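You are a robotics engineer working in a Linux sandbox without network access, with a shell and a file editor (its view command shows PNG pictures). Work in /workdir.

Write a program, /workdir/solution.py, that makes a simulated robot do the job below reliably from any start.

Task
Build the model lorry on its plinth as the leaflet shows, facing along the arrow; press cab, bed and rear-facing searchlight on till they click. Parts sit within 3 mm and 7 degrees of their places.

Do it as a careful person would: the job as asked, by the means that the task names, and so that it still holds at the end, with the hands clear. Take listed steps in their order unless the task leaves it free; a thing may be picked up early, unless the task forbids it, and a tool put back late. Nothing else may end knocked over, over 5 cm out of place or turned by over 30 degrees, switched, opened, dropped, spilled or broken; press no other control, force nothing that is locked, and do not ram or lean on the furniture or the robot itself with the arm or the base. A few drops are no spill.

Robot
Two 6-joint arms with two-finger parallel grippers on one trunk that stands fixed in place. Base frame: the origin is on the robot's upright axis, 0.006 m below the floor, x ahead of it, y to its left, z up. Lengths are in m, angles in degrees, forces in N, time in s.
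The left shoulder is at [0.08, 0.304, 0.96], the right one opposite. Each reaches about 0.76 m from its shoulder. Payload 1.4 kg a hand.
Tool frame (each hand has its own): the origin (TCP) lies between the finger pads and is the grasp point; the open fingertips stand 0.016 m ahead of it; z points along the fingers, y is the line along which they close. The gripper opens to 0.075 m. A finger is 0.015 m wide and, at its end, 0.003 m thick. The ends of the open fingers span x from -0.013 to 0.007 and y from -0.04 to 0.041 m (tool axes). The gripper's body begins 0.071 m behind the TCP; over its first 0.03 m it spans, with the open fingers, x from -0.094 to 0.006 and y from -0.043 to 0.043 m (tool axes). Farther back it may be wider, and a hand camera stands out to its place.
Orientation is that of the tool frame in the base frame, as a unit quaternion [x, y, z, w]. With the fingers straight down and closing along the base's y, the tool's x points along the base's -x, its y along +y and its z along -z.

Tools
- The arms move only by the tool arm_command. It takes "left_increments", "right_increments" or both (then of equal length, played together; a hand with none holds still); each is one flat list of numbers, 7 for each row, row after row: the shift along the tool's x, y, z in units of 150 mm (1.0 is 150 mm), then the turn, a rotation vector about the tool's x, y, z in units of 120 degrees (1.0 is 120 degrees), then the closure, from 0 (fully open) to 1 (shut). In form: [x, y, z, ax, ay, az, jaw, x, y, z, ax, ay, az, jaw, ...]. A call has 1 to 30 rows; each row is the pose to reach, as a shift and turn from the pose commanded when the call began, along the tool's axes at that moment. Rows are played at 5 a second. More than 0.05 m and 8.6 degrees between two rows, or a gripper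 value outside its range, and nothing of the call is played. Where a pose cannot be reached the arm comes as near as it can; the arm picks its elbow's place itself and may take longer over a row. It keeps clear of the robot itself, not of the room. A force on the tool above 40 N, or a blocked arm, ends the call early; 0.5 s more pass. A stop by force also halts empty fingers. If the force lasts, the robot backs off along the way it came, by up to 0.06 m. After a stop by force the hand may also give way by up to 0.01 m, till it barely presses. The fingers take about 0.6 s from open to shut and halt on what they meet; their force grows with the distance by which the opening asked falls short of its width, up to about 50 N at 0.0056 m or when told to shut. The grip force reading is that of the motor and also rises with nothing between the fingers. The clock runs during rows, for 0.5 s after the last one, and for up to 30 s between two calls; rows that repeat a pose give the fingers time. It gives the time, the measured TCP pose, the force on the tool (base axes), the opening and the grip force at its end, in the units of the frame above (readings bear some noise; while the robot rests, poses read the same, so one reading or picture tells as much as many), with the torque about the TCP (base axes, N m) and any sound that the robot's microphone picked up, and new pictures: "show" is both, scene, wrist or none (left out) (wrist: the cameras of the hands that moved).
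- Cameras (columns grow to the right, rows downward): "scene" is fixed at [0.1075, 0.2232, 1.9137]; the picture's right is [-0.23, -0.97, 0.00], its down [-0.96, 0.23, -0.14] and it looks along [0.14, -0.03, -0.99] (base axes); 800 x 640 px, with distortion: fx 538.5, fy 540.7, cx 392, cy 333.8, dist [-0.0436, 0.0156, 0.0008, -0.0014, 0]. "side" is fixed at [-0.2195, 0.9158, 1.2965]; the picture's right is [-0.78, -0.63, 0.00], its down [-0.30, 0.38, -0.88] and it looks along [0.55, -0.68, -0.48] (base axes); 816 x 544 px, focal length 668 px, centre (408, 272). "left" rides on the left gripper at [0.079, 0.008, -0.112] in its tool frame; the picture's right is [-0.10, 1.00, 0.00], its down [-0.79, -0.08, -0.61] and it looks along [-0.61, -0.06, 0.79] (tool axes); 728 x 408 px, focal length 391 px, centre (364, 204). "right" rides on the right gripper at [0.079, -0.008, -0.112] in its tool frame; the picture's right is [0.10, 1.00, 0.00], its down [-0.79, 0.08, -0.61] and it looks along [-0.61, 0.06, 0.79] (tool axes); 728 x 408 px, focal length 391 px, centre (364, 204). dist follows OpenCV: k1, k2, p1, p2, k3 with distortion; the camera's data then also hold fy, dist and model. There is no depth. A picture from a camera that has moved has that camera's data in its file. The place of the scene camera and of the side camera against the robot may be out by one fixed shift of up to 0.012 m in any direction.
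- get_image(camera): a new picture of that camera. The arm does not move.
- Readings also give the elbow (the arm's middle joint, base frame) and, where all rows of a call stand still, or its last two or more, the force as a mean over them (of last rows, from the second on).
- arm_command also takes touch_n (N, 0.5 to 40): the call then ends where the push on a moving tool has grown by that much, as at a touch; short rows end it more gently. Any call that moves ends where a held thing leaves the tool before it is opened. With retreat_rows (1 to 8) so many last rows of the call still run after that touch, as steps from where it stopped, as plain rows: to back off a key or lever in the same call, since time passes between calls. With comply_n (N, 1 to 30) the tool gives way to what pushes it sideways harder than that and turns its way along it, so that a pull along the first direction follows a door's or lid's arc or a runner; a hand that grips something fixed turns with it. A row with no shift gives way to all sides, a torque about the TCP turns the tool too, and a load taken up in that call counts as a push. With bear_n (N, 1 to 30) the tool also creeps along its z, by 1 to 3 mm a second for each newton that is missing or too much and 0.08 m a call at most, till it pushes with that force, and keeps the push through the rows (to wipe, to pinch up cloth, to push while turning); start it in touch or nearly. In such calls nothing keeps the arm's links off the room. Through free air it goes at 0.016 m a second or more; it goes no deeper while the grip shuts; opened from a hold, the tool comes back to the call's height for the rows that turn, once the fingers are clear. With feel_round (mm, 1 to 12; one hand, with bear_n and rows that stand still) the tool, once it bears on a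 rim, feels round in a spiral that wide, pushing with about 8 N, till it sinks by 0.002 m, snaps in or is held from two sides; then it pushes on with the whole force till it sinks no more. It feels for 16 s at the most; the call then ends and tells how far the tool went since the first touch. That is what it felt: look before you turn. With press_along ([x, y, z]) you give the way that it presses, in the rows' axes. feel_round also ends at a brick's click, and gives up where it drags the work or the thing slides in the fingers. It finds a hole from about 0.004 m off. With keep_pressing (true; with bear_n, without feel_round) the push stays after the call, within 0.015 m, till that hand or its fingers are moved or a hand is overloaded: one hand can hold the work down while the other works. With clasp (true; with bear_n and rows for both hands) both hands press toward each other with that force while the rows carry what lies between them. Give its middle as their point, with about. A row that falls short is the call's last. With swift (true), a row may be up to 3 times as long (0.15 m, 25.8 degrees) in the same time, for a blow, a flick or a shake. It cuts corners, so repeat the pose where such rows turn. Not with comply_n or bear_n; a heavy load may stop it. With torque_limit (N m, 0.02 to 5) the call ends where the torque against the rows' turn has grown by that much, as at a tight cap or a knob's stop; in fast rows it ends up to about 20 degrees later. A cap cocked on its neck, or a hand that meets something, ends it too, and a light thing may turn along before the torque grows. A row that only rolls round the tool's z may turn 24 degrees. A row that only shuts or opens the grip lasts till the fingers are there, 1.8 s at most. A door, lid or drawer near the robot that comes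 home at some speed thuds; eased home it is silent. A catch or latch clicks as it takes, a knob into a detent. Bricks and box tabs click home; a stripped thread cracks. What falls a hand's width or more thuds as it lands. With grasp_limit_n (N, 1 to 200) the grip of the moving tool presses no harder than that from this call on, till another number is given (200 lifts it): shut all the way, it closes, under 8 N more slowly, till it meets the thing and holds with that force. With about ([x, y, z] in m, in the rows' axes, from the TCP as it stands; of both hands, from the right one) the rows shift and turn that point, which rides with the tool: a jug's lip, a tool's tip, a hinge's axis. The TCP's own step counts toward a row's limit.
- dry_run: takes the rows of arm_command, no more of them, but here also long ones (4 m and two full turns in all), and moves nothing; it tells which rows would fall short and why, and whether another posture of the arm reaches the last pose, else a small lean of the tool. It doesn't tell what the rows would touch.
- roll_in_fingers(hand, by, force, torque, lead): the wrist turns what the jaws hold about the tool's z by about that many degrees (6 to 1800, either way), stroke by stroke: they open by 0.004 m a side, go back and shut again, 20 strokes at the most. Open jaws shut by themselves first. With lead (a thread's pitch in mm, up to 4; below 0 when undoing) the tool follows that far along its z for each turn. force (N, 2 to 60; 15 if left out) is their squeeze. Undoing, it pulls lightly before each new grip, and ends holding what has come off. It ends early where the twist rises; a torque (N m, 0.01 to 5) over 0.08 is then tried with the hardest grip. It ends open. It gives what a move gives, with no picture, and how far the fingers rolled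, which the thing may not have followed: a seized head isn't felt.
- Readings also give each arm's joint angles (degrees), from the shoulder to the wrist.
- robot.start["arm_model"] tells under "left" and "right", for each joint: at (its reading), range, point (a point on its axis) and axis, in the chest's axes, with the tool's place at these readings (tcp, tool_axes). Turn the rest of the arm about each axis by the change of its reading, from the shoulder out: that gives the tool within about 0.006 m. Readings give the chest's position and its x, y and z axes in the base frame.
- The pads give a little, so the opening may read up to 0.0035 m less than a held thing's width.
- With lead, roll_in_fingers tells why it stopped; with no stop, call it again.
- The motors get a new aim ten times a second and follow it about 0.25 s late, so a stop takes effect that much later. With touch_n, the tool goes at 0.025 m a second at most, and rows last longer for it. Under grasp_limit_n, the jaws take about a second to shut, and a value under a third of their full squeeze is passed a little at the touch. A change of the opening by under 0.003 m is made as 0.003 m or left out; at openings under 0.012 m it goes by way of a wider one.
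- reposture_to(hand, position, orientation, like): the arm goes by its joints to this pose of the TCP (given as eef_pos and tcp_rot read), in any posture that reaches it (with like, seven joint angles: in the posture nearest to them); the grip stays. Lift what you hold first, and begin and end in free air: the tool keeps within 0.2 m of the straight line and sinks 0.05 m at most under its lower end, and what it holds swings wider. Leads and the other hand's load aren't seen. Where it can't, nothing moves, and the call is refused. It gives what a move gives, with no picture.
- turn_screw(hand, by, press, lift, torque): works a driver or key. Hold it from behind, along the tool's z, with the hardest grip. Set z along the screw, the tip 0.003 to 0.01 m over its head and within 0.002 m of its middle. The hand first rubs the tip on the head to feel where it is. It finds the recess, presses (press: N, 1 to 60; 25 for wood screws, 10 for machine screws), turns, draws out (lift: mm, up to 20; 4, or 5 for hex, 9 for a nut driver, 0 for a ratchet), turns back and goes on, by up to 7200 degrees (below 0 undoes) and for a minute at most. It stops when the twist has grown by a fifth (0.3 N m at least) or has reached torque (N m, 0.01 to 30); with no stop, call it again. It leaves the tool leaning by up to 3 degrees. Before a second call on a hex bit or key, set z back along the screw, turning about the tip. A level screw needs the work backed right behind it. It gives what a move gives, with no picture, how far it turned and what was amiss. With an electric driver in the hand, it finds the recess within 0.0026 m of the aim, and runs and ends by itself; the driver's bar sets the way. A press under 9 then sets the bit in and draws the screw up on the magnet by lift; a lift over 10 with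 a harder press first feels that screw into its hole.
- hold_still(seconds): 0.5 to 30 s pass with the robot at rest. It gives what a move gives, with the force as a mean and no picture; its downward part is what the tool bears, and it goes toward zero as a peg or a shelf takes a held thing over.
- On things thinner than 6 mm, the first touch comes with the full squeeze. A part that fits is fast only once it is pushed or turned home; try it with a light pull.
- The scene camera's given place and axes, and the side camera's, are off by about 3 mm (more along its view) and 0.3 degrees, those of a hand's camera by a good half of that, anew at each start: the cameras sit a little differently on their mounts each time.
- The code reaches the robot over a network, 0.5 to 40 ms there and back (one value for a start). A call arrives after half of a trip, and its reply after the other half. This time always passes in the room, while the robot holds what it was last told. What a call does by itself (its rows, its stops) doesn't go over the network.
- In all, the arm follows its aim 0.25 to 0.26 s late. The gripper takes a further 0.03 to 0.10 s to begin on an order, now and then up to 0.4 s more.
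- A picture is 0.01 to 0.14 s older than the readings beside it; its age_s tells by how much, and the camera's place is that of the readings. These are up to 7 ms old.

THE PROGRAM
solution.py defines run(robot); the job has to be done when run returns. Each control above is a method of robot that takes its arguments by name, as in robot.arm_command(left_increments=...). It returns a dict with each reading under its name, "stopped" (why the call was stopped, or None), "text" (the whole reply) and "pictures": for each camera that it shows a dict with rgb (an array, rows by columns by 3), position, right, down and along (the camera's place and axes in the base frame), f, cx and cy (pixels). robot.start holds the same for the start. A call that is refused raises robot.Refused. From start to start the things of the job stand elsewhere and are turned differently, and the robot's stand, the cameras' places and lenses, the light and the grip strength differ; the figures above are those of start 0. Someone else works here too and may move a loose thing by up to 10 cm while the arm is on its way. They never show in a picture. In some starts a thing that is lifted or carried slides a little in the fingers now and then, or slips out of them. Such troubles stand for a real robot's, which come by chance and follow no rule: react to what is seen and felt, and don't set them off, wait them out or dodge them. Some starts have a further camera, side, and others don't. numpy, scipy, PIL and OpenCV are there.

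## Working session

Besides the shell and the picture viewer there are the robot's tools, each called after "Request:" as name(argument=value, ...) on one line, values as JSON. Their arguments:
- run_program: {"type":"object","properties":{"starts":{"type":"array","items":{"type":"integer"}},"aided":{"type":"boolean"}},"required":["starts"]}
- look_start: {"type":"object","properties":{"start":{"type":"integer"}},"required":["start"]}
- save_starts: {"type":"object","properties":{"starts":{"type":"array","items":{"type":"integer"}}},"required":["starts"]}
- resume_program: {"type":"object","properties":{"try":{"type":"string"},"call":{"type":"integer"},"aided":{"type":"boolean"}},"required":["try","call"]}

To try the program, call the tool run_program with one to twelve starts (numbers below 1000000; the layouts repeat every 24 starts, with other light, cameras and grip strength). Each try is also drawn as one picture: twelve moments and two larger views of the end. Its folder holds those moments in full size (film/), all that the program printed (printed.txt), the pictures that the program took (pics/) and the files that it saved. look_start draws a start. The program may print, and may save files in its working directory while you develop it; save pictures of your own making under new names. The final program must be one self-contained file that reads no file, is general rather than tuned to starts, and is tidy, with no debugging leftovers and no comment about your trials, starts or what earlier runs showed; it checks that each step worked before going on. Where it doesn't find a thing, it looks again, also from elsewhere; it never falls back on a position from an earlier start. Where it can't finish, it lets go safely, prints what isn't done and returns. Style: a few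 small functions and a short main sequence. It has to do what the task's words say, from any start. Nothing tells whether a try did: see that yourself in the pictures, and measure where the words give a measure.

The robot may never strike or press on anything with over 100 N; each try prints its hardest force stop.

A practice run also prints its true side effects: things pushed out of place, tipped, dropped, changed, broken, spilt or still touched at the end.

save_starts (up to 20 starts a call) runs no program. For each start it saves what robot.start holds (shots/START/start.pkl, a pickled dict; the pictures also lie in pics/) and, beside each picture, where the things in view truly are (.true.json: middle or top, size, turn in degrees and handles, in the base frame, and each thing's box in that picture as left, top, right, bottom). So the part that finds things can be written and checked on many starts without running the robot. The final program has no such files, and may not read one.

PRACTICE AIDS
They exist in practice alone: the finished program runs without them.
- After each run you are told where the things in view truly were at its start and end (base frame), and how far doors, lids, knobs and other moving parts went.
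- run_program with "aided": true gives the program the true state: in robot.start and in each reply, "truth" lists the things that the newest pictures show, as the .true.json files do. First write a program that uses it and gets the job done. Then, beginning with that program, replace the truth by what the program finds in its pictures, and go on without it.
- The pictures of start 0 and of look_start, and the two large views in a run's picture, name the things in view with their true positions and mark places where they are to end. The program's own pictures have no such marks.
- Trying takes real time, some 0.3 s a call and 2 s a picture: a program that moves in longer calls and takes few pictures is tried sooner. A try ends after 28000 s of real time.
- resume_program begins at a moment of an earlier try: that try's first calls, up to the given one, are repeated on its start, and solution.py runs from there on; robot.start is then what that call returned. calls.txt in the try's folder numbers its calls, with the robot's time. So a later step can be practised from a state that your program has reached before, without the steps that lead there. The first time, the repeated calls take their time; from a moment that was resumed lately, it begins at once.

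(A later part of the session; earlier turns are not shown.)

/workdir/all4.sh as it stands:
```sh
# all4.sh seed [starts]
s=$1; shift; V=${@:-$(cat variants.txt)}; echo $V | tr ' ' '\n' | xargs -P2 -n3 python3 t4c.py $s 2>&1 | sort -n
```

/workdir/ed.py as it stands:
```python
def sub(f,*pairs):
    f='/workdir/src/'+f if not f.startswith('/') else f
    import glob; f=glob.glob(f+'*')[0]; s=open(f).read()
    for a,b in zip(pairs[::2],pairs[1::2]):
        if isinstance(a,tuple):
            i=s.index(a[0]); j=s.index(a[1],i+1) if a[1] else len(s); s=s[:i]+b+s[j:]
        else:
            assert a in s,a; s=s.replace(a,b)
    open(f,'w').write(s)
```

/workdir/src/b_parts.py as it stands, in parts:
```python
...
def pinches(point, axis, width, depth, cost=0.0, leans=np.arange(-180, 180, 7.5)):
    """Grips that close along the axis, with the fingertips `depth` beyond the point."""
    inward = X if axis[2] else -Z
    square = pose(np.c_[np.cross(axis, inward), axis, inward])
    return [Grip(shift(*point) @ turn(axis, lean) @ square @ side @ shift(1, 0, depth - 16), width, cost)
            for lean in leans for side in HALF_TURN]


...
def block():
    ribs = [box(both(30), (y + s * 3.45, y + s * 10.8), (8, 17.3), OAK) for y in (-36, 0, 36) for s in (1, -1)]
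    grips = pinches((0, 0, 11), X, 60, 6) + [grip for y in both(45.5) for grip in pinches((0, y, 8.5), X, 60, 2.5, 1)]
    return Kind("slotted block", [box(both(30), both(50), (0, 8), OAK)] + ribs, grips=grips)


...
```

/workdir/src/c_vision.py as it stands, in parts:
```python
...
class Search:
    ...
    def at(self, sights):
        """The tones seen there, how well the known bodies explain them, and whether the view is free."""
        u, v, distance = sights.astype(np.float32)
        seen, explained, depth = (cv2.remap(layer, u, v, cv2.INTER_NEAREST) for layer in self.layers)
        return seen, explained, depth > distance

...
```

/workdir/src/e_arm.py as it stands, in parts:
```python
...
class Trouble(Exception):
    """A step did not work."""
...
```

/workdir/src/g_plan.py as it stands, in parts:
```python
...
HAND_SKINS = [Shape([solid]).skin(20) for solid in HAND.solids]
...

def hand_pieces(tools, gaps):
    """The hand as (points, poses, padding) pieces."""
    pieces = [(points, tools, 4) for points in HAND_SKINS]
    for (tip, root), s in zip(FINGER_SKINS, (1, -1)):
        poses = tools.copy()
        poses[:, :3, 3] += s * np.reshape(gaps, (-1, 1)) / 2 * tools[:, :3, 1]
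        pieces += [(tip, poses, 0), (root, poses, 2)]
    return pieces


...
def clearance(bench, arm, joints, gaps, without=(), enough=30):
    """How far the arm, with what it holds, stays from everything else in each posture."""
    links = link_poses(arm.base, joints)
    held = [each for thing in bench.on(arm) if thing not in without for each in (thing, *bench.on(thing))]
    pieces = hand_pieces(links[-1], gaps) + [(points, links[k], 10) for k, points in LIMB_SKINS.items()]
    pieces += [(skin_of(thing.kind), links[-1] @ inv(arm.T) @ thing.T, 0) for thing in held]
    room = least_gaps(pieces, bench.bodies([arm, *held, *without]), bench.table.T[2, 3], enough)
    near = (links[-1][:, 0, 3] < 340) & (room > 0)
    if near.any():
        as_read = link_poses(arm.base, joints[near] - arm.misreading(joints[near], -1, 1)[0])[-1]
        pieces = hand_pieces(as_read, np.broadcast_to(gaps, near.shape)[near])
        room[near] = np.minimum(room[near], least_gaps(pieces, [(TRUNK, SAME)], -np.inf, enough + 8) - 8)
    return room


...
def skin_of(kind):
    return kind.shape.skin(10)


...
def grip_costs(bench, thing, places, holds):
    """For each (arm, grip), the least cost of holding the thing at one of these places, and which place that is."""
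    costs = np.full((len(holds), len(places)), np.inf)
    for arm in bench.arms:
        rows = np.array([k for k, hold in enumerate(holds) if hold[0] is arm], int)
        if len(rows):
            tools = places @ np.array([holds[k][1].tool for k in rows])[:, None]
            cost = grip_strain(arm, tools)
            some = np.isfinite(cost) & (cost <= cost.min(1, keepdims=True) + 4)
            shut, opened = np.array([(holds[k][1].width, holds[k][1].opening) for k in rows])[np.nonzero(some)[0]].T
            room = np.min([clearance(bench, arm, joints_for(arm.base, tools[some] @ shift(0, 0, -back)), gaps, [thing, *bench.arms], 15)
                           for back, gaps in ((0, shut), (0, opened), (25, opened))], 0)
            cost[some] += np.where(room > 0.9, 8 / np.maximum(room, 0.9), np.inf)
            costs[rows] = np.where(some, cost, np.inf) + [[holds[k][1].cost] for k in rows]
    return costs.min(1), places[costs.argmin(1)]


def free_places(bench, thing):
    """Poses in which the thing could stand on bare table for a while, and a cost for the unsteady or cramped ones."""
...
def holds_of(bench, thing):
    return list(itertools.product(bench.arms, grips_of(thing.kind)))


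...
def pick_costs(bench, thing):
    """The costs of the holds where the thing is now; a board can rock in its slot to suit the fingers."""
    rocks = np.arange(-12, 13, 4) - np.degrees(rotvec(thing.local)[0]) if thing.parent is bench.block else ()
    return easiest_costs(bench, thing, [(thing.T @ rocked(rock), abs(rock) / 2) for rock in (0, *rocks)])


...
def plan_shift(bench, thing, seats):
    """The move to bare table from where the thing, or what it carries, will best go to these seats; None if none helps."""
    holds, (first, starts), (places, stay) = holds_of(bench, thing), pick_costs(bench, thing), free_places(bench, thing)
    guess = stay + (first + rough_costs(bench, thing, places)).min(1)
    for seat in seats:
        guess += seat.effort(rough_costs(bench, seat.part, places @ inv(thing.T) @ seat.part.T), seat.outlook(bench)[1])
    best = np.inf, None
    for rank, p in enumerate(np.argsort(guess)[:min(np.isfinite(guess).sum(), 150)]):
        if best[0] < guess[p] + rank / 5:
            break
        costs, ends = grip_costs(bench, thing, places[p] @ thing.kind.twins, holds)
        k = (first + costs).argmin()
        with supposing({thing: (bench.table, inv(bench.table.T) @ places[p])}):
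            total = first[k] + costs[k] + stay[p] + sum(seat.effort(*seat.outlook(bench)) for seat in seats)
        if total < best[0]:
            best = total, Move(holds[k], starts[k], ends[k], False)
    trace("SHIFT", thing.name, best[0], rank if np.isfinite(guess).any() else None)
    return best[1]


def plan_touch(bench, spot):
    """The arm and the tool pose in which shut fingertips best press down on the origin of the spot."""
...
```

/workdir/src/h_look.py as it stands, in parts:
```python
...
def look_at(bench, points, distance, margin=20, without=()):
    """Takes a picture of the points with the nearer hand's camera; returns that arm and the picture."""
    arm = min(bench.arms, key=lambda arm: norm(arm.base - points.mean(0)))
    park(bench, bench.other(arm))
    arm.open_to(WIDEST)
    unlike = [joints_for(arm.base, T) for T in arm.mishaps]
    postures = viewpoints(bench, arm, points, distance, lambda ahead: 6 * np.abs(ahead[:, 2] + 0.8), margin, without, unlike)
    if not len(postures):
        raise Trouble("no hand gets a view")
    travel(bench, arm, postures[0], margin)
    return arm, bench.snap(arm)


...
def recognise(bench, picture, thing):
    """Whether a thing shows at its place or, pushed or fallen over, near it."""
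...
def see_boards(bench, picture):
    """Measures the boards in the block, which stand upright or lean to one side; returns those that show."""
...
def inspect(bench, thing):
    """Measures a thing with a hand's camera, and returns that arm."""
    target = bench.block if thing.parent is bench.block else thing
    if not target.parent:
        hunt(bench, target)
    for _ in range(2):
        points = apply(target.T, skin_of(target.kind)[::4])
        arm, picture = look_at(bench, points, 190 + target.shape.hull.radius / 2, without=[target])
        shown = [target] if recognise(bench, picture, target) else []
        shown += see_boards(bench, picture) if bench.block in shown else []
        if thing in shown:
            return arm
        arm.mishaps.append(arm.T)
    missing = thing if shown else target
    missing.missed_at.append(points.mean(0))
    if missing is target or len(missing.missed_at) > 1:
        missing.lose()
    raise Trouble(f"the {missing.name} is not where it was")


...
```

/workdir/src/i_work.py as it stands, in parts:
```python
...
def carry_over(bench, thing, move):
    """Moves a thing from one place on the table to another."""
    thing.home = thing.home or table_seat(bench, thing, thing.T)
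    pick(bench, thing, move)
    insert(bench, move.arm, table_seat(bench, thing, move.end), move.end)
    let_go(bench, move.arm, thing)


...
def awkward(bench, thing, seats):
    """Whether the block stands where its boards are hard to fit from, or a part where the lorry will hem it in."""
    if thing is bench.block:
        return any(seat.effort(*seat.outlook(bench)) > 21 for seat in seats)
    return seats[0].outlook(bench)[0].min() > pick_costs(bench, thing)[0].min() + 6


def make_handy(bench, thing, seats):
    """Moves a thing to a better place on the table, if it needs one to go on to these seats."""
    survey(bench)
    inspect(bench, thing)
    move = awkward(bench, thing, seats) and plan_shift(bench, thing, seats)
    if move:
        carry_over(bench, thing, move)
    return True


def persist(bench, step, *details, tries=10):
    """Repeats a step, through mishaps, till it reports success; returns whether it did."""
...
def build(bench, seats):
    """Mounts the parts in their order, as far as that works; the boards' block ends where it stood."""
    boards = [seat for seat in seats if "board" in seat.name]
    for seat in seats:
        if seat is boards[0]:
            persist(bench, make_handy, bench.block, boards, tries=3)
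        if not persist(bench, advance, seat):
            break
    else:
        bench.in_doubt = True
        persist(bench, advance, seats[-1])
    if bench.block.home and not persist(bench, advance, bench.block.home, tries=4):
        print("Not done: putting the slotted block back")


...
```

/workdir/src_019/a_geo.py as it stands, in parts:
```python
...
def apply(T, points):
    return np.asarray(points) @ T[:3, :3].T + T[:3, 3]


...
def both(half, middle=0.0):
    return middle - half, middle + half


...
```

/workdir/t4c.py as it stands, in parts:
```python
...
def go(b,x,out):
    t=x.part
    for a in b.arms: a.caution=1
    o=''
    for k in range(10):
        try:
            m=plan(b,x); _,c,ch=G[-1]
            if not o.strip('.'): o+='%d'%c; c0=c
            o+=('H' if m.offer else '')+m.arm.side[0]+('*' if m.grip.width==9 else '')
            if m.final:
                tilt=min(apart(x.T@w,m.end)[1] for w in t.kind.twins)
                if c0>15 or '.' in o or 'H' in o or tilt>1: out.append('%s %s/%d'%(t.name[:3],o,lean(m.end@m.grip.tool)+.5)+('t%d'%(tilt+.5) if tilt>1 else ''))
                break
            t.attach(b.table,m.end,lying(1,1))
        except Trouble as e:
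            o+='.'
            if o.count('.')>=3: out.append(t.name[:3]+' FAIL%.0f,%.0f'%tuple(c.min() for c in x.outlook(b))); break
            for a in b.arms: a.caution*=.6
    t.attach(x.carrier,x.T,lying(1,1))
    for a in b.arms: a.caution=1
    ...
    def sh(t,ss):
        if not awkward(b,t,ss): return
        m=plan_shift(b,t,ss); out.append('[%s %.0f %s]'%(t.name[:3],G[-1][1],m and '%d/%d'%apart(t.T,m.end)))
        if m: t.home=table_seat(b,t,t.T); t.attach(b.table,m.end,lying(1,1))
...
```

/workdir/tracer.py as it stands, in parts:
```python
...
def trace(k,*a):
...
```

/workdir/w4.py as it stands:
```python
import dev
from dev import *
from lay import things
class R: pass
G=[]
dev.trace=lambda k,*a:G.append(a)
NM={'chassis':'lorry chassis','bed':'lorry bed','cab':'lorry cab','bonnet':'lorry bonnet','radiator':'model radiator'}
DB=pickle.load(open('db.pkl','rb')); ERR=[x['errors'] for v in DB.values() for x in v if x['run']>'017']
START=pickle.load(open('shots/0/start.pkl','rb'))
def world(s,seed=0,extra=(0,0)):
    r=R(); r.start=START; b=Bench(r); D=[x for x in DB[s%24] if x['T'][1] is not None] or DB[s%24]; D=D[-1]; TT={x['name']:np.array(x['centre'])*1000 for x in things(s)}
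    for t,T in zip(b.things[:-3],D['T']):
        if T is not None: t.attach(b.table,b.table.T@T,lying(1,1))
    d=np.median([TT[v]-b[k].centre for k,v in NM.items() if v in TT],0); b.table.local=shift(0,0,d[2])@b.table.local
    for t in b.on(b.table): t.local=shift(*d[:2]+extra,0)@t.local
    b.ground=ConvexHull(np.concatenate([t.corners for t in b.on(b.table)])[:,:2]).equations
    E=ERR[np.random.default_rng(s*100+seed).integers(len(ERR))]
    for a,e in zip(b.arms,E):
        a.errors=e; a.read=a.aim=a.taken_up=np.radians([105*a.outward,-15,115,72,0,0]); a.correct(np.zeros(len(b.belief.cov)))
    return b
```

```bash
cd /workdir && for d in runs/01[0-9]_start*; do [ -f $d/log.txt ] && awk -v d=$d '/PLAN|SHIFT/{p=$0} /left the tool|slipped out/{print d, p, "=>", $0}' $d/log.txt; done | cut -c1-200
```

```text
runs/015_start11  458  773 PLAN cab 8.5 [('r', 59, 60)] =>  471  791   !! stopped in row 8 (right hand): the held thing left the tool; the commanded pose is now the measured one
runs/015_start11  458  773 PLAN cab 8.5 [('r', 59, 60)] =>  471  791 TROUBLE the right arm was stopped: stopped in row 8 (right hand): the held thing left the tool; the commanded pose is now the measu
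runs/017_start11   92  263 PLAN axle 5.8 [('l', 12, 20)] =>  109  290   !! stopped in row 9 (left hand): the held thing left the tool; the commanded pose is now the measured one
runs/017_start11   92  263 PLAN axle 5.8 [('l', 12, 20)] =>  109  290 TROUBLE the left arm was stopped: stopped in row 9 (left hand): the held thing left the tool; the commanded pose is now the measur
runs/018_start15  259  480 PLAN bonnet 3.6 [('r', 47, 0)] =>  270  496   !! stopped in row 15 (right hand): the held thing left the tool; the commanded pose is now the measured one
runs/018_start15  259  480 PLAN bonnet 3.6 [('r', 47, 0)] =>  270  496 TROUBLE the right arm was stopped: stopped in row 15 (right hand): the held thing left the tool; the commanded pose is now the me
runs/019_start28  107  296 PLAN axle 4.2 [('r', 12, 10)] =>  120  310   !! stopped in row 16 (right hand): the held thing left the tool; the commanded pose is now the measured one
runs/019_start28  107  296 PLAN axle 4.2 [('r', 12, 10)] =>  120  310 TROUBLE the right arm was stopped: stopped in row 16 (right hand): the held thing left the tool; the commanded pose is now the mea
```

```bash
cd /workdir && sed -n 41,290p src/e_arm.py
```

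```text
    return poses + [T @ shift(*TCP)]


def joints_for(base, tools):
    """Joint angles with the elbow up for any array of tool poses; out of reach, the elbow is past its limit."""
    wrist = tools[..., :3, 3] - tools[..., :3, :3] @ TCP - base
    swing = np.arctan2(wrist[..., 1], wrist[..., 0])
    cos, sin = np.cos(swing)[..., None], np.sin(swing)[..., None]
    out, across = cos * tools[..., 0, :3] + sin * tools[..., 1, :3], cos * tools[..., 1, :3] - sin * tools[..., 0, :3]
    pitch = np.arctan2(-out[..., 2], -tools[..., 2, 2]) + np.pi
    r = norm(wrist[..., :2], axis=-1) - LINKS[1, 0] - LINKS[4, 2] * np.sin(pitch)
    z = wrist[..., 2] - LINKS[4, 2] * np.cos(pitch)
    upper, fore = LINKS[2, 2], norm(LINKS[3])
    bend = np.arccos(np.clip((r * r + z * z - upper ** 2 - fore ** 2) / (2 * upper * fore), -1, 1))
    shoulder = np.arctan2(r, z) - np.arctan2(fore * np.sin(bend), upper + fore * np.cos(bend))
    elbow = bend - np.arctan2(LINKS[3, 0], LINKS[3, 2])
    return np.stack([swing, shoulder, elbow, pitch - shoulder - elbow, -np.arcsin(np.clip(across[..., 2], -1, 1)),
                     np.arctan2(across[..., 0], across[..., 1])], -1)


def twists(links, pivot):
    """The step about the pivot that each joint makes as it turns, as the columns of a matrix."""
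    axes = np.stack([link[..., :3, axis] for link, axis in zip(links, AXES)], -2)
    places = np.stack([link[..., :3, 3] for link in links[:6]], -2)
    return np.concatenate([np.cross(axes, pivot[..., None, :] - places), axes], -1).swapaxes(-1, -2)


def weight_torques(links):
    torques = 0
    for k, weight in enumerate(LINK_WEIGHTS, 1):
        middle = (links[k][..., :3, 3] + links[k + 1][..., :3, 3]) / 2
        torques -= weight / 1000 * twists(links, middle)[..., 2, :] * (np.arange(6) <= k)
    return torques


def leeway(joints):
    """Degrees by which each joint stays inside its range."""
    return np.degrees(np.minimum(joints - LIMITS[0], LIMITS[1] - joints))


class Trouble(Exception):
    """A step did not work."""


class Barred(Trouble):
    """The robot would not follow a way."""


class Arm(Frame):
    """The frame is the tool's true pose: the read joints, their learnt errors, and a little slack."""
    SLACK = spread(0.8, 0.16)
    SUBSETS = np.array(list(itertools.product((0, 1), repeat=6)))[1:]

    def __init__(self, belief, robot, side):
        super().__init__(belief, None, SAME, self.SLACK)
        self.robot, self.side, self.outward = robot, side, 1 if side == "left" else -1
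        self.base = np.array([60, 300 * self.outward, 960.0])
        sizes = np.r_[np.radians([4, 0.9, 0.9, 2.8, 2.5, 2.8, 0.001, 0.03, 0.03, 0.1, 0.15, 0.2]), 15, 15, 15, np.radians([1, 1.5, 4.5])]
        self.error_slot = belief.add(np.diag(sizes ** 2))
        self.errors = np.r_[np.zeros(6), np.radians([0, 0.03, 0.03, 0.48, 0.4, 0.4]), np.zeros(6)]
        self.friction, self.bias = FRICTION, np.radians([0, -0.25, -0.15, 0, 0, 0])
        self.read = self.aim = self.taken_up = self.reading(robot.start)
        self.jaw, self.opening, self.clicks, self.caution, self.mishaps = 0.0, WIDEST, 0, 1, []
        self.note(robot.start)
        self.lens = Picture(robot.start["pictures"][side])
        self.camera = Frame(belief, self, inv(link_poses(self.base, self.read)[-1]) @ self.lens.T, spread((1.6, 1.2, 2.2), 0.2))
        self.assume_calibrated()

    def assume_calibrated(self):
        """With the fingers straight down, the errors leave the fingertips within some millimetres of the reading."""
        for x, y in itertools.product((220, 400), (-220, 150)):
            tool = shift(*self.base + (x, y * self.outward, -130)) @ turn(Y, 180)
            joints, H = joints_for(self.base, tool), np.zeros((3, len(self.belief.cov)))
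            H[:, self.error_slot] = self.jacobian(joints, tool[:3, 3])[:3] @ self.misreading(joints)[1]
            self.belief.absorb(H, np.eye(3) / 6 ** 2, -H[:, self.error_slot] @ self.errors / 6 ** 2, np.zeros((3, 3)))

    def misreading(self, joints, towards=1, rounds=2):
        """True less read angles, from the read ones (towards 1) or the true ones (-1), and its slope by the errors.

        The errors are each joint's zero, its sag under weight, and a shift and turn of the whole arm. The joints
        stand in for that shift and turn, but by no more than a limit, which tells near full stretch.
        """
        sag = np.eye(6) * weight_torques(link_poses(self.base, joints))[..., None]
        own, whole = self.errors[:6] + sag @ self.errors[6:12], 0
        for _ in range(rounds):
            links = link_poses(self.base, np.maximum(joints + towards * whole / 2 + min(towards, 0) * own, LIMITS[0] + 0.03))
            slope = np.linalg.inv(twists(links, self.base))
            whole = slope @ self.errors[12:]
            size = np.maximum(norm(whole, axis=-1, keepdims=True) / 0.19, 1)
            whole = whole / size
        unit = whole * (size > 1) / 0.19
        slope = (slope - unit[..., None] * (unit[..., None, :] @ slope)) / size[..., None]
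        return own + whole, np.concatenate([np.eye(6) + 0 * sag, sag, slope], -1)

    def room(self, joints):
        """Degrees by which both the true and the read angles stay inside their ranges."""
        room = leeway(joints)
        some = room.min(-1) > 0
        room[some] = np.minimum(room[some], leeway(joints[some] - self.misreading(joints[some], -1, 1)[0]))
        return room

    def jacobian(self, joints, pivot):
        return twists(link_poses(self.base, joints), pivot)

    def reading(self, reply):
        """The joint angles, refined by the finer reading of the tool."""
        get = lambda name: np.array(reply[f"{self.side}_{name}"])
        mirror = np.array([-self.outward, 1, 1, 1, -self.outward, -self.outward])
        read = np.radians(get("joint angles")[[0, 1, 3, 4, 5, 6]] - (0, 0, 0, 0, 90, 0)) * mirror
        tool = pose(Rotation.from_quat(get("tcp_rot")).as_matrix(), 1000 * get("eef_pos"))
        J = self.jacobian(read, tool[:3, 3])
        weighted = J.T @ np.linalg.inv(spread(0.13, 0.045))
        miss = between(link_poses(self.base, read)[-1], tool)
        return read + np.linalg.solve(weighted @ J + np.eye(6) / np.radians(0.035) ** 2, weighted @ miss)

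    def note(self, reply):
        read = self.reading(reply)
        kept = np.exp(-(np.degrees(norm(read - self.read)) + 0.2) / 50)
        self.local = nudged(SAME, kept * between(SAME, self.local))
        self.belief.fade(self.slot, kept, (1 - kept ** 2) * self.SLACK)
        coasted = np.abs(read - self.read) > 0.08
        self.read, self.gap = read, 1000 * float(reply[f"{self.side}_finger_gap"])
        self.taken_up = np.where(coasted, read, np.clip(self.taken_up, read - BACKLASH, read + BACKLASH))
        self.clicks += any(sound in reply["text"].partition("heard")[2] for sound in ("snap", "click"))
        trace("note", self, reply)
        self.correct(np.zeros(len(self.belief.cov)))

    def correct(self, errors):
        super().correct(errors)
        self.errors = self.errors + errors[self.error_slot]
        self.misread, self.terms = self.misreading(self.read)
        self.joints = self.taken_up - GIVE * (self.aim - self.read) + self.misread
        self.links = link_poses(self.base, self.joints)

    @property
    def carrier(self):
        return self.links[-1]

    def motion(self, pivot):
        H = super().motion(pivot)
        H[:, self.error_slot] = self.jacobian(self.joints, pivot) @ self.terms
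        return H

    @contextlib.contextmanager
    def imagined_at(self, tool, gap):
        kept, self.links, self.gap = (self.links, self.gap), link_poses(self.base, joints_for(self.base, tool)), gap
        try:
            yield
        finally:
            self.links, self.gap = kept

    def bodies(self):
        return hand_bodies(self.T, self.gap) + [(shape, self.links[k]) for k, shape in LIMBS.items()]

    def play(self, aims):
        """Sends joint aims as rows of tool poses, with more rows where the steps are too long."""
        rows = [self.aim]
        for aim in np.clip(aims, LIMITS[0] + 0.005, LIMITS[1] - 0.005):
            mm, degrees = apart(*link_poses(self.base, np.array([rows[-1], aim]))[-1])
            rows += list(np.linspace(rows[-1], aim, int(max(mm / 42, degrees / 7.5, np.abs(aim - rows[-1]).max() / 0.14)) + 2)[1:])
        while len(rows) > 1:
            tools = link_poses(self.base, np.array(rows[:31]))[-1]
            steps = [np.r_[T[:3, 3] / 150, np.degrees(rotvec(T)) / 120, self.jaw] for T in inv(tools[0]) @ tools[1:]]
            steps = list(itertools.takewhile(lambda step: norm(step[3:6]) < 1.25, steps))
            order = {f"{self.side}_increments": np.ravel(steps).tolist()}
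            if "fall short" in self.robot.dry_run(**order)["text"]:
                raise Barred(f"the {self.side} arm would not get there")
            reply = self.robot.arm_command(**order)
            rows = rows[len(steps):]
            self.aim = self.reading(reply) if reply["stopped"] else rows[0]
            self.note(reply)
            if reply["stopped"]:
                raise Trouble(f"the {self.side} arm was stopped: {reply['stopped']}")

    def lead(self, reads, ahead):
        """Leads the joints through these readings, each one ahead of its friction, and then takes the load off."""
        ways = np.tanh(np.diff(np.r_[[self.read], reads], axis=0) / np.radians(0.04))
        aims = reads + self.bias + ways * ahead
        self.play([*aims, aims[-1], reads[-1] + self.bias])

    def follow(self, path):
        self.lead(path - self.misreading(path, -1)[0], 0.85 * self.friction)

    def glide(self, goal, step=10):
        """Moves the tool along a straight line."""
        start, way = self.T, between(self.T, goal)
        count = int(max(norm(way[:3]), 150 * norm(way[3:])) / step) + 1
        path = joints_for(self.base, np.array([nudged(start, way * (k + 1) / count) for k in range(count)]) @ inv(self.local))
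        if leeway(path).min() < -4:
            raise Trouble(f"the {self.side} arm does not reach")
        self.follow(path)

    def settle(self, goal, weights, tries=12):
        """Steps as few joints as will do till the weighted miss is below 1; returns the number of steps."""
        extra = np.zeros(6)
        for count in range(tries):
            miss = weights @ between(self.T, goal)
            trace("settle", miss)
            if norm(miss) < 1 + 0.04 * count or (extra > 0.7 * self.friction).any():
                break
            A = (weights @ self.jacobian(self.joints, self.T[:3, 3])) * self.SUBSETS[:, None]
            steps = np.linalg.pinv(A) @ miss
            left = norm(miss - np.einsum("sij,sj->si", A, steps), axis=1) + (leeway(self.read + 1.2 * steps) < 1).any(1)
            step = steps[(norm(A * SCATTER, axis=(1, 2)) + left + 20 * np.maximum(left - 0.75 - 0.03 * count, 0)).argmin()]
            step, before = np.clip(step, -0.06, 0.06) * (np.abs(step) > 1e-6), self.read
            step += (step != 0) * (self.taken_up - self.read + np.sign(step) * BACKLASH)
            self.lead([before + step], self.friction + extra)
            trace("data", self.side, step, self.read - before, self.bias, self.friction, extra)
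            stuck = np.abs(self.read - before) < 0.3 * np.abs(step)
            unhindered = (np.abs(before + step - self.read) < 1.3 * FRICTION).all()
            short = np.clip(before + step - self.read + np.sign(step) * extra, -0.01, 0.01) * (step != 0) * ~stuck * unhindered
            self.bias = np.clip(self.bias + 0.25 * short, -0.6 * FRICTION, 0.6 * FRICTION)
            self.friction = np.clip(self.friction + 0.2 * short * np.sign(step), FRICTION / 2, FRICTION * 2)
            extra = np.where(stuck, np.minimum(extra + 0.2 * self.friction, FRICTION), 0)
        return count

    def sink(self, mm, shakes=0):
        """Lowers the tool by the shoulder alone, so that its way is known exactly; the wrist may shake more and more."""
        high = self.read + self.bias
        high[1] = max(high[1] + self.friction[1], self.aim[1])
        low = high + np.eye(6)[1] * mm / abs(self.jacobian(self.joints, self.T[:3, 3])[2, 1])
        if shakes:
            wobble = [(0, 0, 0, np.cos(a), np.sin(a), np.sin(1.7 * a)) for a in 0.85 * np.arange(shakes)]
            self.play([*np.linspace(high, low, shakes) + np.linspace(1.4, 2.8, shakes)[:, None] * self.friction * wobble, low, low])
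        else:
            self.play([*np.linspace(self.aim, low, 5)[2:], low])

    def bear(self, goal, forces):
        """Aims at the goal and pushes on what is there with each of the forces in turn."""
        way = joints_for(self.base, goal @ inv(self.local)) - self.joints
        share = np.minimum(np.arange(1, len(forces) + 1) / min(len(forces), 4), 1)[:, None]
        push = forces @ self.jacobian(self.joints, apply(self.T, (-1, 0, 8)))[:3] / STIFFNESS
        unloaded = self.joints - self.misread
        self.play(unloaded + self.bias + share * way + np.tanh(way / np.radians(0.2)) * self.friction + (1 + GIVE) * push)

    def relax(self):
        for _ in range(1 + (np.abs(self.aim - self.read).max() > 0.08)):
            self.play(np.linspace(self.aim, self.read + self.bias - GIVE * (self.aim - self.read), 4)[1:])

    def open_to(self, gap):
        jaw = float(np.clip(1 - gap / WIDEST, 0, 1))
        if jaw != self.jaw:
            self.jaw = jaw
            self.play([self.aim] * 2)
```

```bash
cd /workdir && cat > /tmp/x.py <<'E'
from ed import sub
sub('g_','''def hand_pieces(tools, gaps):
    """The hand as (points, poses, padding) pieces."""
    pieces = [(points, tools, 4) for points in HAND_SKINS]''','''def hand_pieces(tools, gaps, caution=1):
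    """The hand as (points, poses, padding) pieces."""
    pieces = [(points, tools, 4 * caution) for points in HAND_SKINS]''',
'(root, poses, 2)]','(root, poses, 2 * caution)]',
'pieces = hand_pieces(links[-1], gaps) + ','pieces = hand_pieces(links[-1], gaps, arm.caution) + ',
'''    for arm in bench.arms:
        arm.caution *= 0.75
    raise Trouble(f"no way to bring the {thing.name} to its place")
''','''    raise dead_end(bench, f"no way to bring the {thing.name} to its place")


def dead_end(bench, message):
    """The trouble to raise where no plan is found; the next one may use narrower margins."""
    for arm in bench.arms:
        arm.caution *= 0.6
    return Trouble(message)
''',
'''will best go to these seats; None if none helps."""
    holds, (first, starts), (places, stay) = holds_of(bench, thing), pick_costs(bench, thing), free_places(bench, thing)
''','''will best go to these seats."""
    holds, (first, starts), (places, stay) = holds_of(bench, thing), pick_costs(bench, thing), free_places(bench, thing)
    if not np.isfinite(first).any():
        raise dead_end(bench, f"no hand gets at the {thing.name}")
''',
'''    trace("SHIFT", thing.name, best[0], rank if np.isfinite(guess).any() else None)
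    return best[1]
''','''    trace("SHIFT", thing.name, best[0], rank if np.isfinite(guess).any() else None)
    if not best[1]:
        raise dead_end(bench, f"no better place for the {thing.name}")
    return best[1]
''')
sub('i_','''    move = awkward(bench, thing, seats) and plan_shift(bench, thing, seats)
    if move:
        carry_over(bench, thing, move)
''','''    if awkward(bench, thing, seats):
        carry_over(bench, thing, plan_shift(bench, thing, seats))
''','persist(bench, make_handy, bench.block, boards, tries=3)','persist(bench, make_handy, bench.block, boards, tries=7)',
'bench.block.home, tries=4)','bench.block.home)')
sub('h_','''        raise Trouble("no hand gets a view")''','''        raise Hidden("no hand gets a view")''',
'''    for _ in range(2):
        points = apply(target.T, skin_of(target.kind)[::4])
        arm, picture = look_at(bench, points, 190 + target.shape.hull.radius / 2, without=[target])
        shown = [target] if recognise(bench, picture, target) else []
        shown += see_boards(bench, picture) if bench.block in shown else []
        if thing in shown:
            return arm
        arm.mishaps.append(arm.T)
''','''    for _ in range(2):
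        points, shown = apply(target.T, skin_of(target.kind)[::4]), []
        with contextlib.suppress(Hidden):
            arm, picture = look_at(bench, points, 190 + target.shape.hull.radius / 2, without=[target])
            shown += [target] if recognise(bench, picture, target) else []
            shown += see_boards(bench, picture) if bench.block in shown else []
            if thing in shown:
                return arm
            arm.mishaps.append(arm.T)
''')
sub('e_','''class Arm(Frame):''','''class Hidden(Trouble):
    """A place cannot be looked at."""


class Arm(Frame):''')
sub('/workdir/t4c.py','''        m=plan_shift(b,t,ss); out''','''        m=None
        for k in range(7):
            try: m=plan_shift(b,t,ss); break
            except Trouble: out.append('.')
        if m: out''',"o.count('.')>=3","o.count('.')>=7")
E
python3 - < /tmp/x.py; time timeout 570 bash all4.sh 0 21 133 1018 1046 
```

```text
21 15s cab 17rr/60 tai 18r/30
133 176s cab .35rr/67 [slo 58 248/92] sid 15l/40t3 slo 20r/46
1018 261s rad 18rl/15 cab 26rl/30 bed 18rr/37 . . . [slo 78 347/59] sid ..32l/50t9 sea 39rrl/52 slo 18r/45
1046 20s bon 16rl/7 rad 16rl/0 cab 18rl/0 . . . . . . . sid 37r/61t12 sea 17rl/15
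real	7m34.427s
user	7m35.957s
sys	0m2.695s
```

```bash
cd /workdir && sed -n '/^class Search/,$p' src/c_vision.py; sed -n '/^class Thing/,$p' src/d_frames.py; cat rp.py
```

```text
class Search:
    """Matches the colours of a thing against a picture in which the other bodies are known, leaving out the leaflet's print."""

    def __init__(self, picture, members, others):
        self.picture, self.members, self.others = picture, members, others
        self.size = members[0][0].hull.radius
        self.step, self.yaws = self.spacing()
        height, width = picture.rgb.shape[:2]
        grid = np.stack(np.meshgrid(np.arange(1.5, width, 4), np.arange(1.5, height, 4)), -1)
        depth, colour, which = cast(others, picture.eye, picture.rays(grid).reshape(-1, 3))
        depth[np.isin(which, [k for k, (shape, _) in enumerate(others) if shape is LEAFLET.shape])] = 0
        known = np.c_[tone(colour), np.minimum(depth, 1e4)].reshape(*grid.shape[:2], 4).astype(np.float32)
        known = cv2.resize(known, (width, height), interpolation=cv2.INTER_NEAREST)
        tones = tone(cv2.blur(picture.rgb, (3, 3)))
        self.layers = tones, likeness(tones, known[..., :3]), known[..., 3].copy()

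    def spacing(self):
        """The distance between the places to try, and the turns to try at each."""
        return max(5, self.size / 14), np.linspace(0, 360, int(max(18, self.size / 4)), endpoint=False)

    def sight(self, points):
        """Column, row and distance of points."""
        return np.r_[self.picture.project(points).T, [norm(points - self.picture.eye, axis=1)]]

    def at(self, sights):
        """The tones seen there, how well the known bodies explain them, and whether the view is free."""
        u, v, distance = sights.astype(np.float32)
        seen, explained, depth = (cv2.remap(layer, u, v, cv2.INTER_NEAREST) for layer in self.layers)
        return seen, explained, depth > distance

    def pattern(self, T, count):
        """Points on the thing and on a rim around it, its tones there, and weights that are negative on the rim."""
        bodies, eye = [(shape, T @ local) for shape, local in self.members], self.picture.eye
        corners = np.concatenate([apply(B, shape.hull.points) for shape, B in bodies]) - eye
        ahead = corners.mean(0) / norm(corners.mean(0))
        flat = corners / (corners @ ahead)[:, None] - ahead
        axes = np.linalg.svd(flat - flat.mean(0), full_matrices=False)[2][:2]
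        low, high = (flat @ axes.T).min(0), (flat @ axes.T).max(0)
        step = np.sqrt(np.prod(high - low) / count)
        rim = max(1.5, 0.14 * np.sqrt(count))
        grid = np.stack(np.meshgrid(*[np.arange(a - rim * step, b + rim * step, step) for a, b in zip(low, high)]), -1)
        grid += np.random.default_rng(0).uniform(-0.35, 0.35, grid.shape) * step
        rays = (ahead + grid @ axes).reshape(-1, 3)
        rays /= norm(rays, axis=1)[:, None]
        depth, colour, which = cast(bodies, eye, rays)
        away, nearest = distance_transform_edt(which.reshape(grid.shape[:2]) < 0, return_indices=True)
        keep = away.ravel() <= rim
        nearest, on = np.ravel_multi_index(tuple(nearest), away.shape).ravel()[keep], which[keep] >= 0
        tones = tone(colour[nearest])
        contrast = 1.05 - likeness(tones, tone(TABLE))
        return eye + rays[keep] * depth[nearest, None], tones, np.where(on, 0.6 / contrast[on].sum(), -0.4 / contrast[~on].sum())

    def sights(self, points, T, steps):
        points = np.r_[points, T[None, :3, 3]]
        here = self.sight(points)
        slide = np.stack([self.sight(points + axis) - here for axis in (X, Y, Z)], -1)
        motion = np.dstack([slide, np.cross(points - T[:3, 3], slide), here[..., None]])
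        motion = (motion[:, :-1] - motion[:, -1:]).transpose(0, 2, 1)
        return np.c_[steps, np.ones(len(steps))] @ motion + self.sight(T[:3, 3] + steps[:, :3])[..., None]

    def scores(self, pattern, T, steps):
        """How well the pattern matches after each step; about 0 for no match, 1 at best."""
        points, tones, weights = pattern
        seen, explained, visible = self.at(self.sights(points, T, steps))
        return ((likeness(seen, tones) - explained) * visible) @ weights

    def polish(self, T):
        fit = Fit(self.picture, self.members, T, lying(2, 4), self.others)
        return fit.T, (0.4 + 0.6 * fit.score) * self.scores(self.pattern(fit.T, 900), fit.T, np.zeros((1, 6)))[0]

    def climb(self, T, cov, tries=500):
        """The best pose within the uncertainty, and its score."""
        pattern, random = self.pattern(T, 260), np.random.default_rng(0)
        root = np.linalg.cholesky(cov + 1e-10 * np.eye(6)).T
        best = np.zeros((1, 6))
        for width in (1.2, 0.5, 0.25, 0.1):
            trials = np.r_[best, best[random.integers(len(best), size=tries)] + width * random.normal(size=(tries, 6))]
            scores = self.scores(pattern, T, trials @ root)
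            order = np.argsort(0.002 * (trials ** 2).sum(1) - scores)
            best = trials[order[:8]]
        return nudged(T, best[0] @ root), scores[order[0]]

    def sweep(self, rest, spots, count):
        """The likeliest poses of a thing that lies as `rest` on one of the spots, turned any way."""
        tile = 0.45 * norm(spots.mean(0) - self.picture.eye)
        tiles = np.unique(((spots - spots.mean(0)) / tile).round(), axis=0, return_inverse=True)[1].ravel()
        found = []
        for some, yaw in itertools.product((spots[tiles == k] for k in range(tiles.max() + 1)), self.yaws):
            T = shift(*some.mean(0)) @ turn(Z, yaw) @ rest
            scores = self.scores(self.pattern(T, max(70, self.size)), T, np.c_[some - some.mean(0), 0 * some])
            found += [(scores[k], yaw, some[k]) for k in np.argsort(-scores)[:12] if scores[k] > 0.05]
        kept = []
        for _, yaw, spot in sorted(found, key=lambda f: -f[0]):
            same_place = [abs((yaw - a + 180) % 360 - 180) for a, s in kept if norm(spot - s) < self.size]
            if len(same_place) < 5 and min(same_place, default=180) > 50:
                kept.append((yaw, spot))
            if len(kept) == count:
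                break
        return [shift(*spot) @ turn(Z, yaw) @ rest for yaw, spot in kept]


class LeafletSearch(Search):
    """Matches the leaflet by how dark its print is in each square of the page."""

    def spacing(self):
        return 10, range(-45, 46, 3)

    def pattern(self, T, count):
        ink = np.array([list(row) for row in LEAFLET_INK.split()], float)
        squares = [(286.4 - 21.2 * row, 199.5 - 21 * column, 0) for row, column in np.ndindex(ink.shape)]
        return apply(T, squares), (ink - ink.mean()).ravel()

    def scores(self, pattern, T, steps):
        points, ink = pattern
        seen, _, visible = self.at(self.sights(points, T, steps))
        light = seen[..., 0] * visible
        light -= visible * (light.sum(1) / (visible.sum(1) + 1e-3))[:, None]
        return -light @ ink / (norm(light, axis=1) + 2) / norm(ink)

    def polish(self, T):
        T, score = self.climb(T, lying(4, 2), 100)
        return T, score ** 2


def outline(picture, bodies, others, most=700):
    """Points on the bodies' visible edges, the normals in the picture and the colours on either side."""
    edges = []
    for shape, T in bodies:
        front = shape.sides @ np.r_[apply(inv(T), picture.eye), 1] > 0
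        sharp = (shape.sides[:, 0, :3] * shape.sides[:, 1, :3]).sum(1) < 0.5
        edges.append(apply(T, shape.edges[(front[:, 0] != front[:, 1]) | (front[:, 0] & sharp)]))
    edges = np.concatenate(edges)
    ends = edges - picture.eye
    ends /= norm(ends, axis=2, keepdims=True)
    run = np.r_[0, np.cumsum(norm(ends[:, 1] - ends[:, 0], axis=1) * picture.f[0] + 1e-9)]
    at = np.interp(np.arange(0.5, run[-1], max(1.5, run[-1] / most / 3)), run, np.arange(len(run)))
    along = np.diff(edges[at.astype(int)], axis=1)[:, 0]
    points = edges[at.astype(int), 0] + along * (at % 1)[:, None]
    pixels = picture.project(points)
    keep = picture.inside(pixels)
    reach = norm(points[keep] - picture.eye, axis=1)
    keep[keep] = cast(bodies + others, picture.eye, (points[keep] - picture.eye) / reach[:, None])[0] > reach - 0.4
    points, pixels, along = points[keep], pixels[keep], along[keep]
    tangent = picture.project(points + 0.1 * along / norm(along, axis=1)[:, None]) - pixels
    normal = tangent[:, ::-1] * (1, -1) / (norm(tangent, axis=1)[:, None] + 1e-12)
    beside = np.concatenate([pixels - 1.2 * normal, pixels + 1.2 * normal])
    colours = cast(bodies + others, picture.eye, picture.rays(beside))[1].reshape(2, -1, 3)
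    keep = norm(tone(colours[0]) - tone(colours[1]), axis=1) > 0.7
    return points[keep], normal[keep], colours[:, keep]


def edge_scores(picture, pixels, normal, colours, reach):
    """How well each place along the normals matches the expected edge, and the exact offsets of the peaks."""
    steps = np.arange(-reach - 2, reach + 3)
    line = pixels[:, None] + steps[:, None] * normal[:, None]
    aside = (normal[:, ::-1] * (1, -1))[:, None]
    seen = sum(picture.sample(line + k * aside) for k in (-1, 0, 1)) / 3
    colours = colours * np.clip(np.median(seen.mean((1, 2)) / colours.mean((0, 2))), 0.55, 1.1)
    change = colours[1] - colours[0]
    size = norm(change, axis=1)[:, None]
    slope = np.einsum("nkc,nc->nk", seen[:, 2:] - seen[:, :-2], change / size)
    a, b, c = slope[:, :-2], slope[:, 1:-1], slope[:, 2:]
    tones = tone(seen)
    match = [0.15 + 0.85 * likeness(t, tone(k)[:, None]) for t, k in zip((tones[:, :-4], tones[:, 4:]), colours)]
    score = np.clip((b - 0.015) / (0.35 * size + 0.03), 0, 1) * match[0] * match[1] * ((b >= a) & (b > c))
    return score, steps[2:-2] + np.clip((c - a) / np.maximum(2 * (2 * b - a - c), 1e-6), -0.5, 0.5)


class Edges:
    """The edges of rigidly joined (shape, pose in T) members that a camera sees, and how a step of T moves them."""

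    def __init__(self, picture, members, T, others, most=700):
        self.points, self.normal, self.colours = outline(picture, [(s, T @ local) for s, local in members], list(others), most)
        self.pixels = picture.project(self.points)
        slide = np.stack([((picture.project(self.points + 0.1 * axis) - self.pixels) * self.normal).sum(1) * 10 for axis in (X, Y, Z)], 1)
        self.motion = np.c_[slide, np.cross(self.points - T[:3, 3], slide)]
        self.worth = np.clip((norm(tone(self.colours[0]) - tone(self.colours[1]), axis=1) - 0.7) / 2, 0.1, 1)


class Fit:
    """Refines the pose T of members from their edges in a picture; the score is the share of them that it finds."""
    TRIALS = np.random.default_rng(1).normal(size=(1500, 6)) * np.linspace(0, 1.6, 1500)[:, None] ** 0.5

    def __init__(self, picture, members, guess, cov, others):
        self.T, self.cov, self.score, self.count = guess, cov, 0.0, 0
        self.info, self.prior = np.zeros((6, 6)), np.linalg.inv(cov)
        for _ in range(4):
            edges = Edges(picture, members, self.T, others)
            J, strayed = edges.motion, between(guess, self.T)
            if len(J) < 12:
                self.score = 0.0
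                return
            reach = int(np.clip(4 * np.sqrt(np.percentile(((J @ cov) * J).sum(1), 90)) + 2, 3, 45))
            score, offset = edge_scores(picture, edges.pixels, edges.normal, edges.colours, reach)
            some = slice(None, None, len(J) // 250 + 1)
            step = self.explore(J[some], score[some], edges.worth[some], strayed) if reach > 4 else np.zeros(6)
            step = self.descend(J, score, offset, edges.worth, step, strayed)
            if np.mean((J @ step) ** 2) < 0.64:
                break

    def explore(self, J, score, worth, strayed):
        """The best of many trial steps, each drawn toward the edges near it."""
        reach, rows, prior = score.shape[1] // 2 + 8, np.arange(len(J)), 0.001 * self.prior
        score = np.pad(np.minimum(2 * score, 1), ((0, 0), (8, 8))).astype(np.float32)
        places, squares = np.arange(-reach, reach + 1, dtype=np.float32), (J[:, :, None] * J[:, None]).reshape(-1, 36)

        def index(steps):
            return rows, np.clip(np.rint(steps @ J.T).astype(int) + reach, 0, 2 * reach)

        def ranked(steps):
            return steps[np.argsort((((steps + strayed) @ prior) * (steps + strayed)).sum(1) - votes[index(steps)].sum(1))]

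        best, settled = np.zeros(6), 0
        for widest in (max(reach / 5 - 1.5, 1.5), 1.5):
            steps = best + self.TRIALS @ np.linalg.cholesky(np.linalg.inv(self.prior + settled)).T
            for width in np.geomspace(widest, 1, 4):
                kernel, spring = np.exp(-0.5 * ((places - places[:, None]) / width) ** 2), 2 * width ** 2 * prior
                votes = score @ kernel + 1e-6
                votes, target = np.minimum(votes, 1) * worth[:, None] / worth.sum(), (score * places) @ kernel / votes
                steps = ranked(steps)[:40]
                for _ in range(2):
                    at = index(steps)
                    pull = (votes[at] * target[at]) @ J - spring @ strayed
                    steps = np.linalg.solve((votes[at] @ squares).reshape(-1, 6, 6) + spring, pull[..., None])[..., 0]
            best = ranked(np.r_[steps, [best]])[0]
            settled = 2 * (votes[index(best)] @ squares).reshape(6, 6)
        return best

    def descend(self, J, score, offset, worth, step, strayed):
        rows = np.arange(len(J))
        for width in np.geomspace(1.6, 0.8, 6):
            miss = offset - (J @ step)[:, None]
            vote = score / (1 + (miss / width) ** 2) ** 2
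            best = vote.argmax(1)
            weight = vote[rows, best] * min(1, 100 / len(J))
            self.info = (J.T * weight) @ J
            self.cov = np.linalg.inv(self.info + self.prior)
            step = self.cov @ ((J.T * weight) @ offset[rows, best] - self.prior @ strayed)
        self.T, self.count = nudged(self.T, step), worth.sum()
        self.score = np.average(np.minimum(3 * (score / (1 + (miss / 1.2) ** 4)).max(1), 1), weights=worth)
        return step


class Thing(Frame):
    """A thing of some kind; it has no parent while its place is unknown."""

    def __init__(self, belief, kind):
        super().__init__(belief, None, kind.rests[0], np.zeros((6, 6)))
        self.kind, self.shape, self.name = kind, kind.shape, kind.name
        self.home, self.missed_at, self.astray = None, [], False

    def lose(self):
        self.local, self.parent, self.astray = self.T, None, True

    @property
    def centre(self):
        return apply(self.T, self.shape.hull.centre)

    @property
    def corners(self):
        return apply(self.T, self.shape.hull.points)

    def like(self, T):
        """Of the poses that look the same as its own, the one that is turned most like T."""
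        poses = self.T @ self.kind.twins
        return poses[np.einsum("nij,ij->n", poses[:, :3, :3], T[:3, :3]).argmax()]

    @property
    def rest(self):
        """The way of lying that is nearest to its pose."""
        return max(self.kind.rests, key=lambda rest: ((self.T @ self.kind.twins)[:, 2, :3] @ rest[2, :3]).max())


from dev import *
import dev,json
class R: pass
def rdir(run): r,s=run.split('_'); return f'/workdir/runs/{int(r):03d}_start{s}'
def snaps(run): return [int(f[-8:-4]) for f in sorted(glob.glob(rdir(run)+'/ov/*.pkl'))]
def replay(run,call):
    d=rdir(run); S=snaps(run); call=max(c for c in S if c<=call); name,st=pickle.load(open(f'{d}/ov/{call:04d}.pkl','rb'))
    r=R(); r.start=pickle.load(open('/workdir/shots/0/start.pkl','rb')); b=Bench(r); F=b.belief.frames
    for f,(p,l) in zip(F,st['frames']): f.parent=None if p is None else F[p]; f.local=l
    b.belief.cov=st['cov']; b.ground=st['ground']
    for a,x in zip(b.arms,st['arms']): a.__dict__.update(x)
    P=sorted([f for f in glob.glob(d+'/pics/*.png') if int(f.split('/')[-1].split('_')[0])>0],key=lambda f:int(f.split('/')[-1].split('_')[0]))
    f=P[S.index(call)]; assert name in f,(name,f); data=json.load(open(f[:-3]+'json')); data['rgb']=cv2.imread(f)[...,::-1]
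    arm={'left':b.arms[0],'right':b.arms[1]}.get(name)
    return b,Picture(data,arm.camera if arm else b.overhead),arm
```

```bash
cd /workdir && cat > /tmp/x.py <<'E'
from ed import sub
sub('b_','''    grips = pinches((0, 0, 11), X, 60, 6) + [grip for y in both(45.5) for grip in pinches((0, y, 8.5), X, 60, 2.5, 1)]
''','''    grips = pinches((0, 0, 11), X, 60, 6)
    for y in both(45.5):
        grips += pinches((0, y, 8.5), X, 60, 2.5, 1) + pinches((0, y, 8.5), X, 60, 1.5, 8, (-49, -45, -41, 41, 45, 49))
''')
E
python3 - < /tmp/x.py; grep -nE "TROUBLE|find" runs/023_start48/log.txt | tail -40 | cut -c1-170 | head -30
```

```text
584: 852 1926   find r bed 0.04 0.02 0.01 [ 776.6 -399.7  787.4] [-0. -1.  0.]
585: 852 1926 TROUBLE the bed is not to be found
590: 864 1950   find s bed 0.14 0.12 0.11 [380.6 132.8 752.9] [-0. -0.  1.]
591: 867 1962   find l bed 0.15 0.13 0.12 [378.  148.3 787.8] [ 0. -1.  0.]
592: 869 1969   find l bed 0.10 0.08 0.07 [355.  238.6 800.9] [0. 1. 0.]
593: 871 1975   find l bed 0.14 0.13 0.12 [199.4  57.1 786.9] [0. 1. 0.]
594: 873 1982   find l bed 0.08 0.07 0.06 [391.4  95.1 833.8] [ 0.2 -0.  -1. ]
595: 875 1988   find l bed 0.06 0.05 0.05 [343.3 260.1 875.9] [-0. -1.  0.]
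596: 877 1993   find l bed 0.06 0.05 0.05 [579.2 426.9 787.4] [-0.  1. -0.]
597: 879 1999   find l bed 0.05 0.04 0.04 [650.9  84.1 787.1] [ 0. -1. -0.]
598: 884 2010   find r bed 0.04 0.03 0.03 [179.2 -95.7 787.2] [-0. -1.  0.]
599: 889 2022   find l bed 0.05 0.04 0.04 [630.5 -99.5 823.6] [0. 1. 0.]
600: 894 2034   find r bed 0.07 0.04 0.03 [550.2 -96.1 749. ] [0. 0. 1.]
601: 899 2045   find l bed 0.05 0.04 0.04 [605.1 377.3 786.9] [-0. -1.  0.]
602: 901 2049   find l bed 0.07 0.06 0.02 [148.4 462.1 787.4] [ 0.  1. -0.]
603: 903 2053   find l bed 0.05 0.04 0.03 [545.1 441.3 786.9] [ 0. -1.  0.]
604: 907 2061   find r bed 0.04 0.03 0.02 [556.2 -96.5 808.4] [-1. -0. -0.]
605: 909 2066   find r bed 0.06 0.05 0.05 [ 484.5 -433.5  786.1] [0. 1. 0.]
606: 912 2075   find l bed 0.04 0.03 0.03 [768.8 486.1 787. ] [-0.  1. -0.]
607: 915 2083   find r bed 0.07 0.05 0.05 [ 586.  -398.1  799.8] [-1. -0. -0.]
608: 915 2083 TROUBLE the bed is not to be found
613: 926 2104   find s bed 0.13 0.12 0.12 [380.  132.6 753.7] [-0.  0.  1.]
614: 929 2115   find l bed 0.15 0.13 0.12 [379.  149.  786.8] [ 0. -1.  0.]
615: 931 2121   find l bed 0.09 0.08 0.08 [354.2 239.3 800.1] [0. 1. 0.]
616: 933 2126   find l bed 0.14 0.13 0.13 [202.1  10.5 787. ] [ 0.  1. -0.]
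617: 935 2131   find l bed 0.08 0.08 0.07 [390.4  98.  833.6] [ 0.2 -0.  -1. ]
618: 937 2137   find l bed 0.06 0.05 0.05 [341.2 259.1 874.9] [ 0. -1. -0.]
619: 939 2141   find l bed 0.05 0.05 0.05 [582.  416.  787.1] [-0.  1.  0.]
620: 941 2146   find l bed 0.05 0.04 0.04 [643.   56.9 787. ] [ 0. -1.  0.]
621: 946 2159   find r bed 0.14 0.13 0.12 [ 240.2 -223.5  799.6] [-1. -0. -0.]
```

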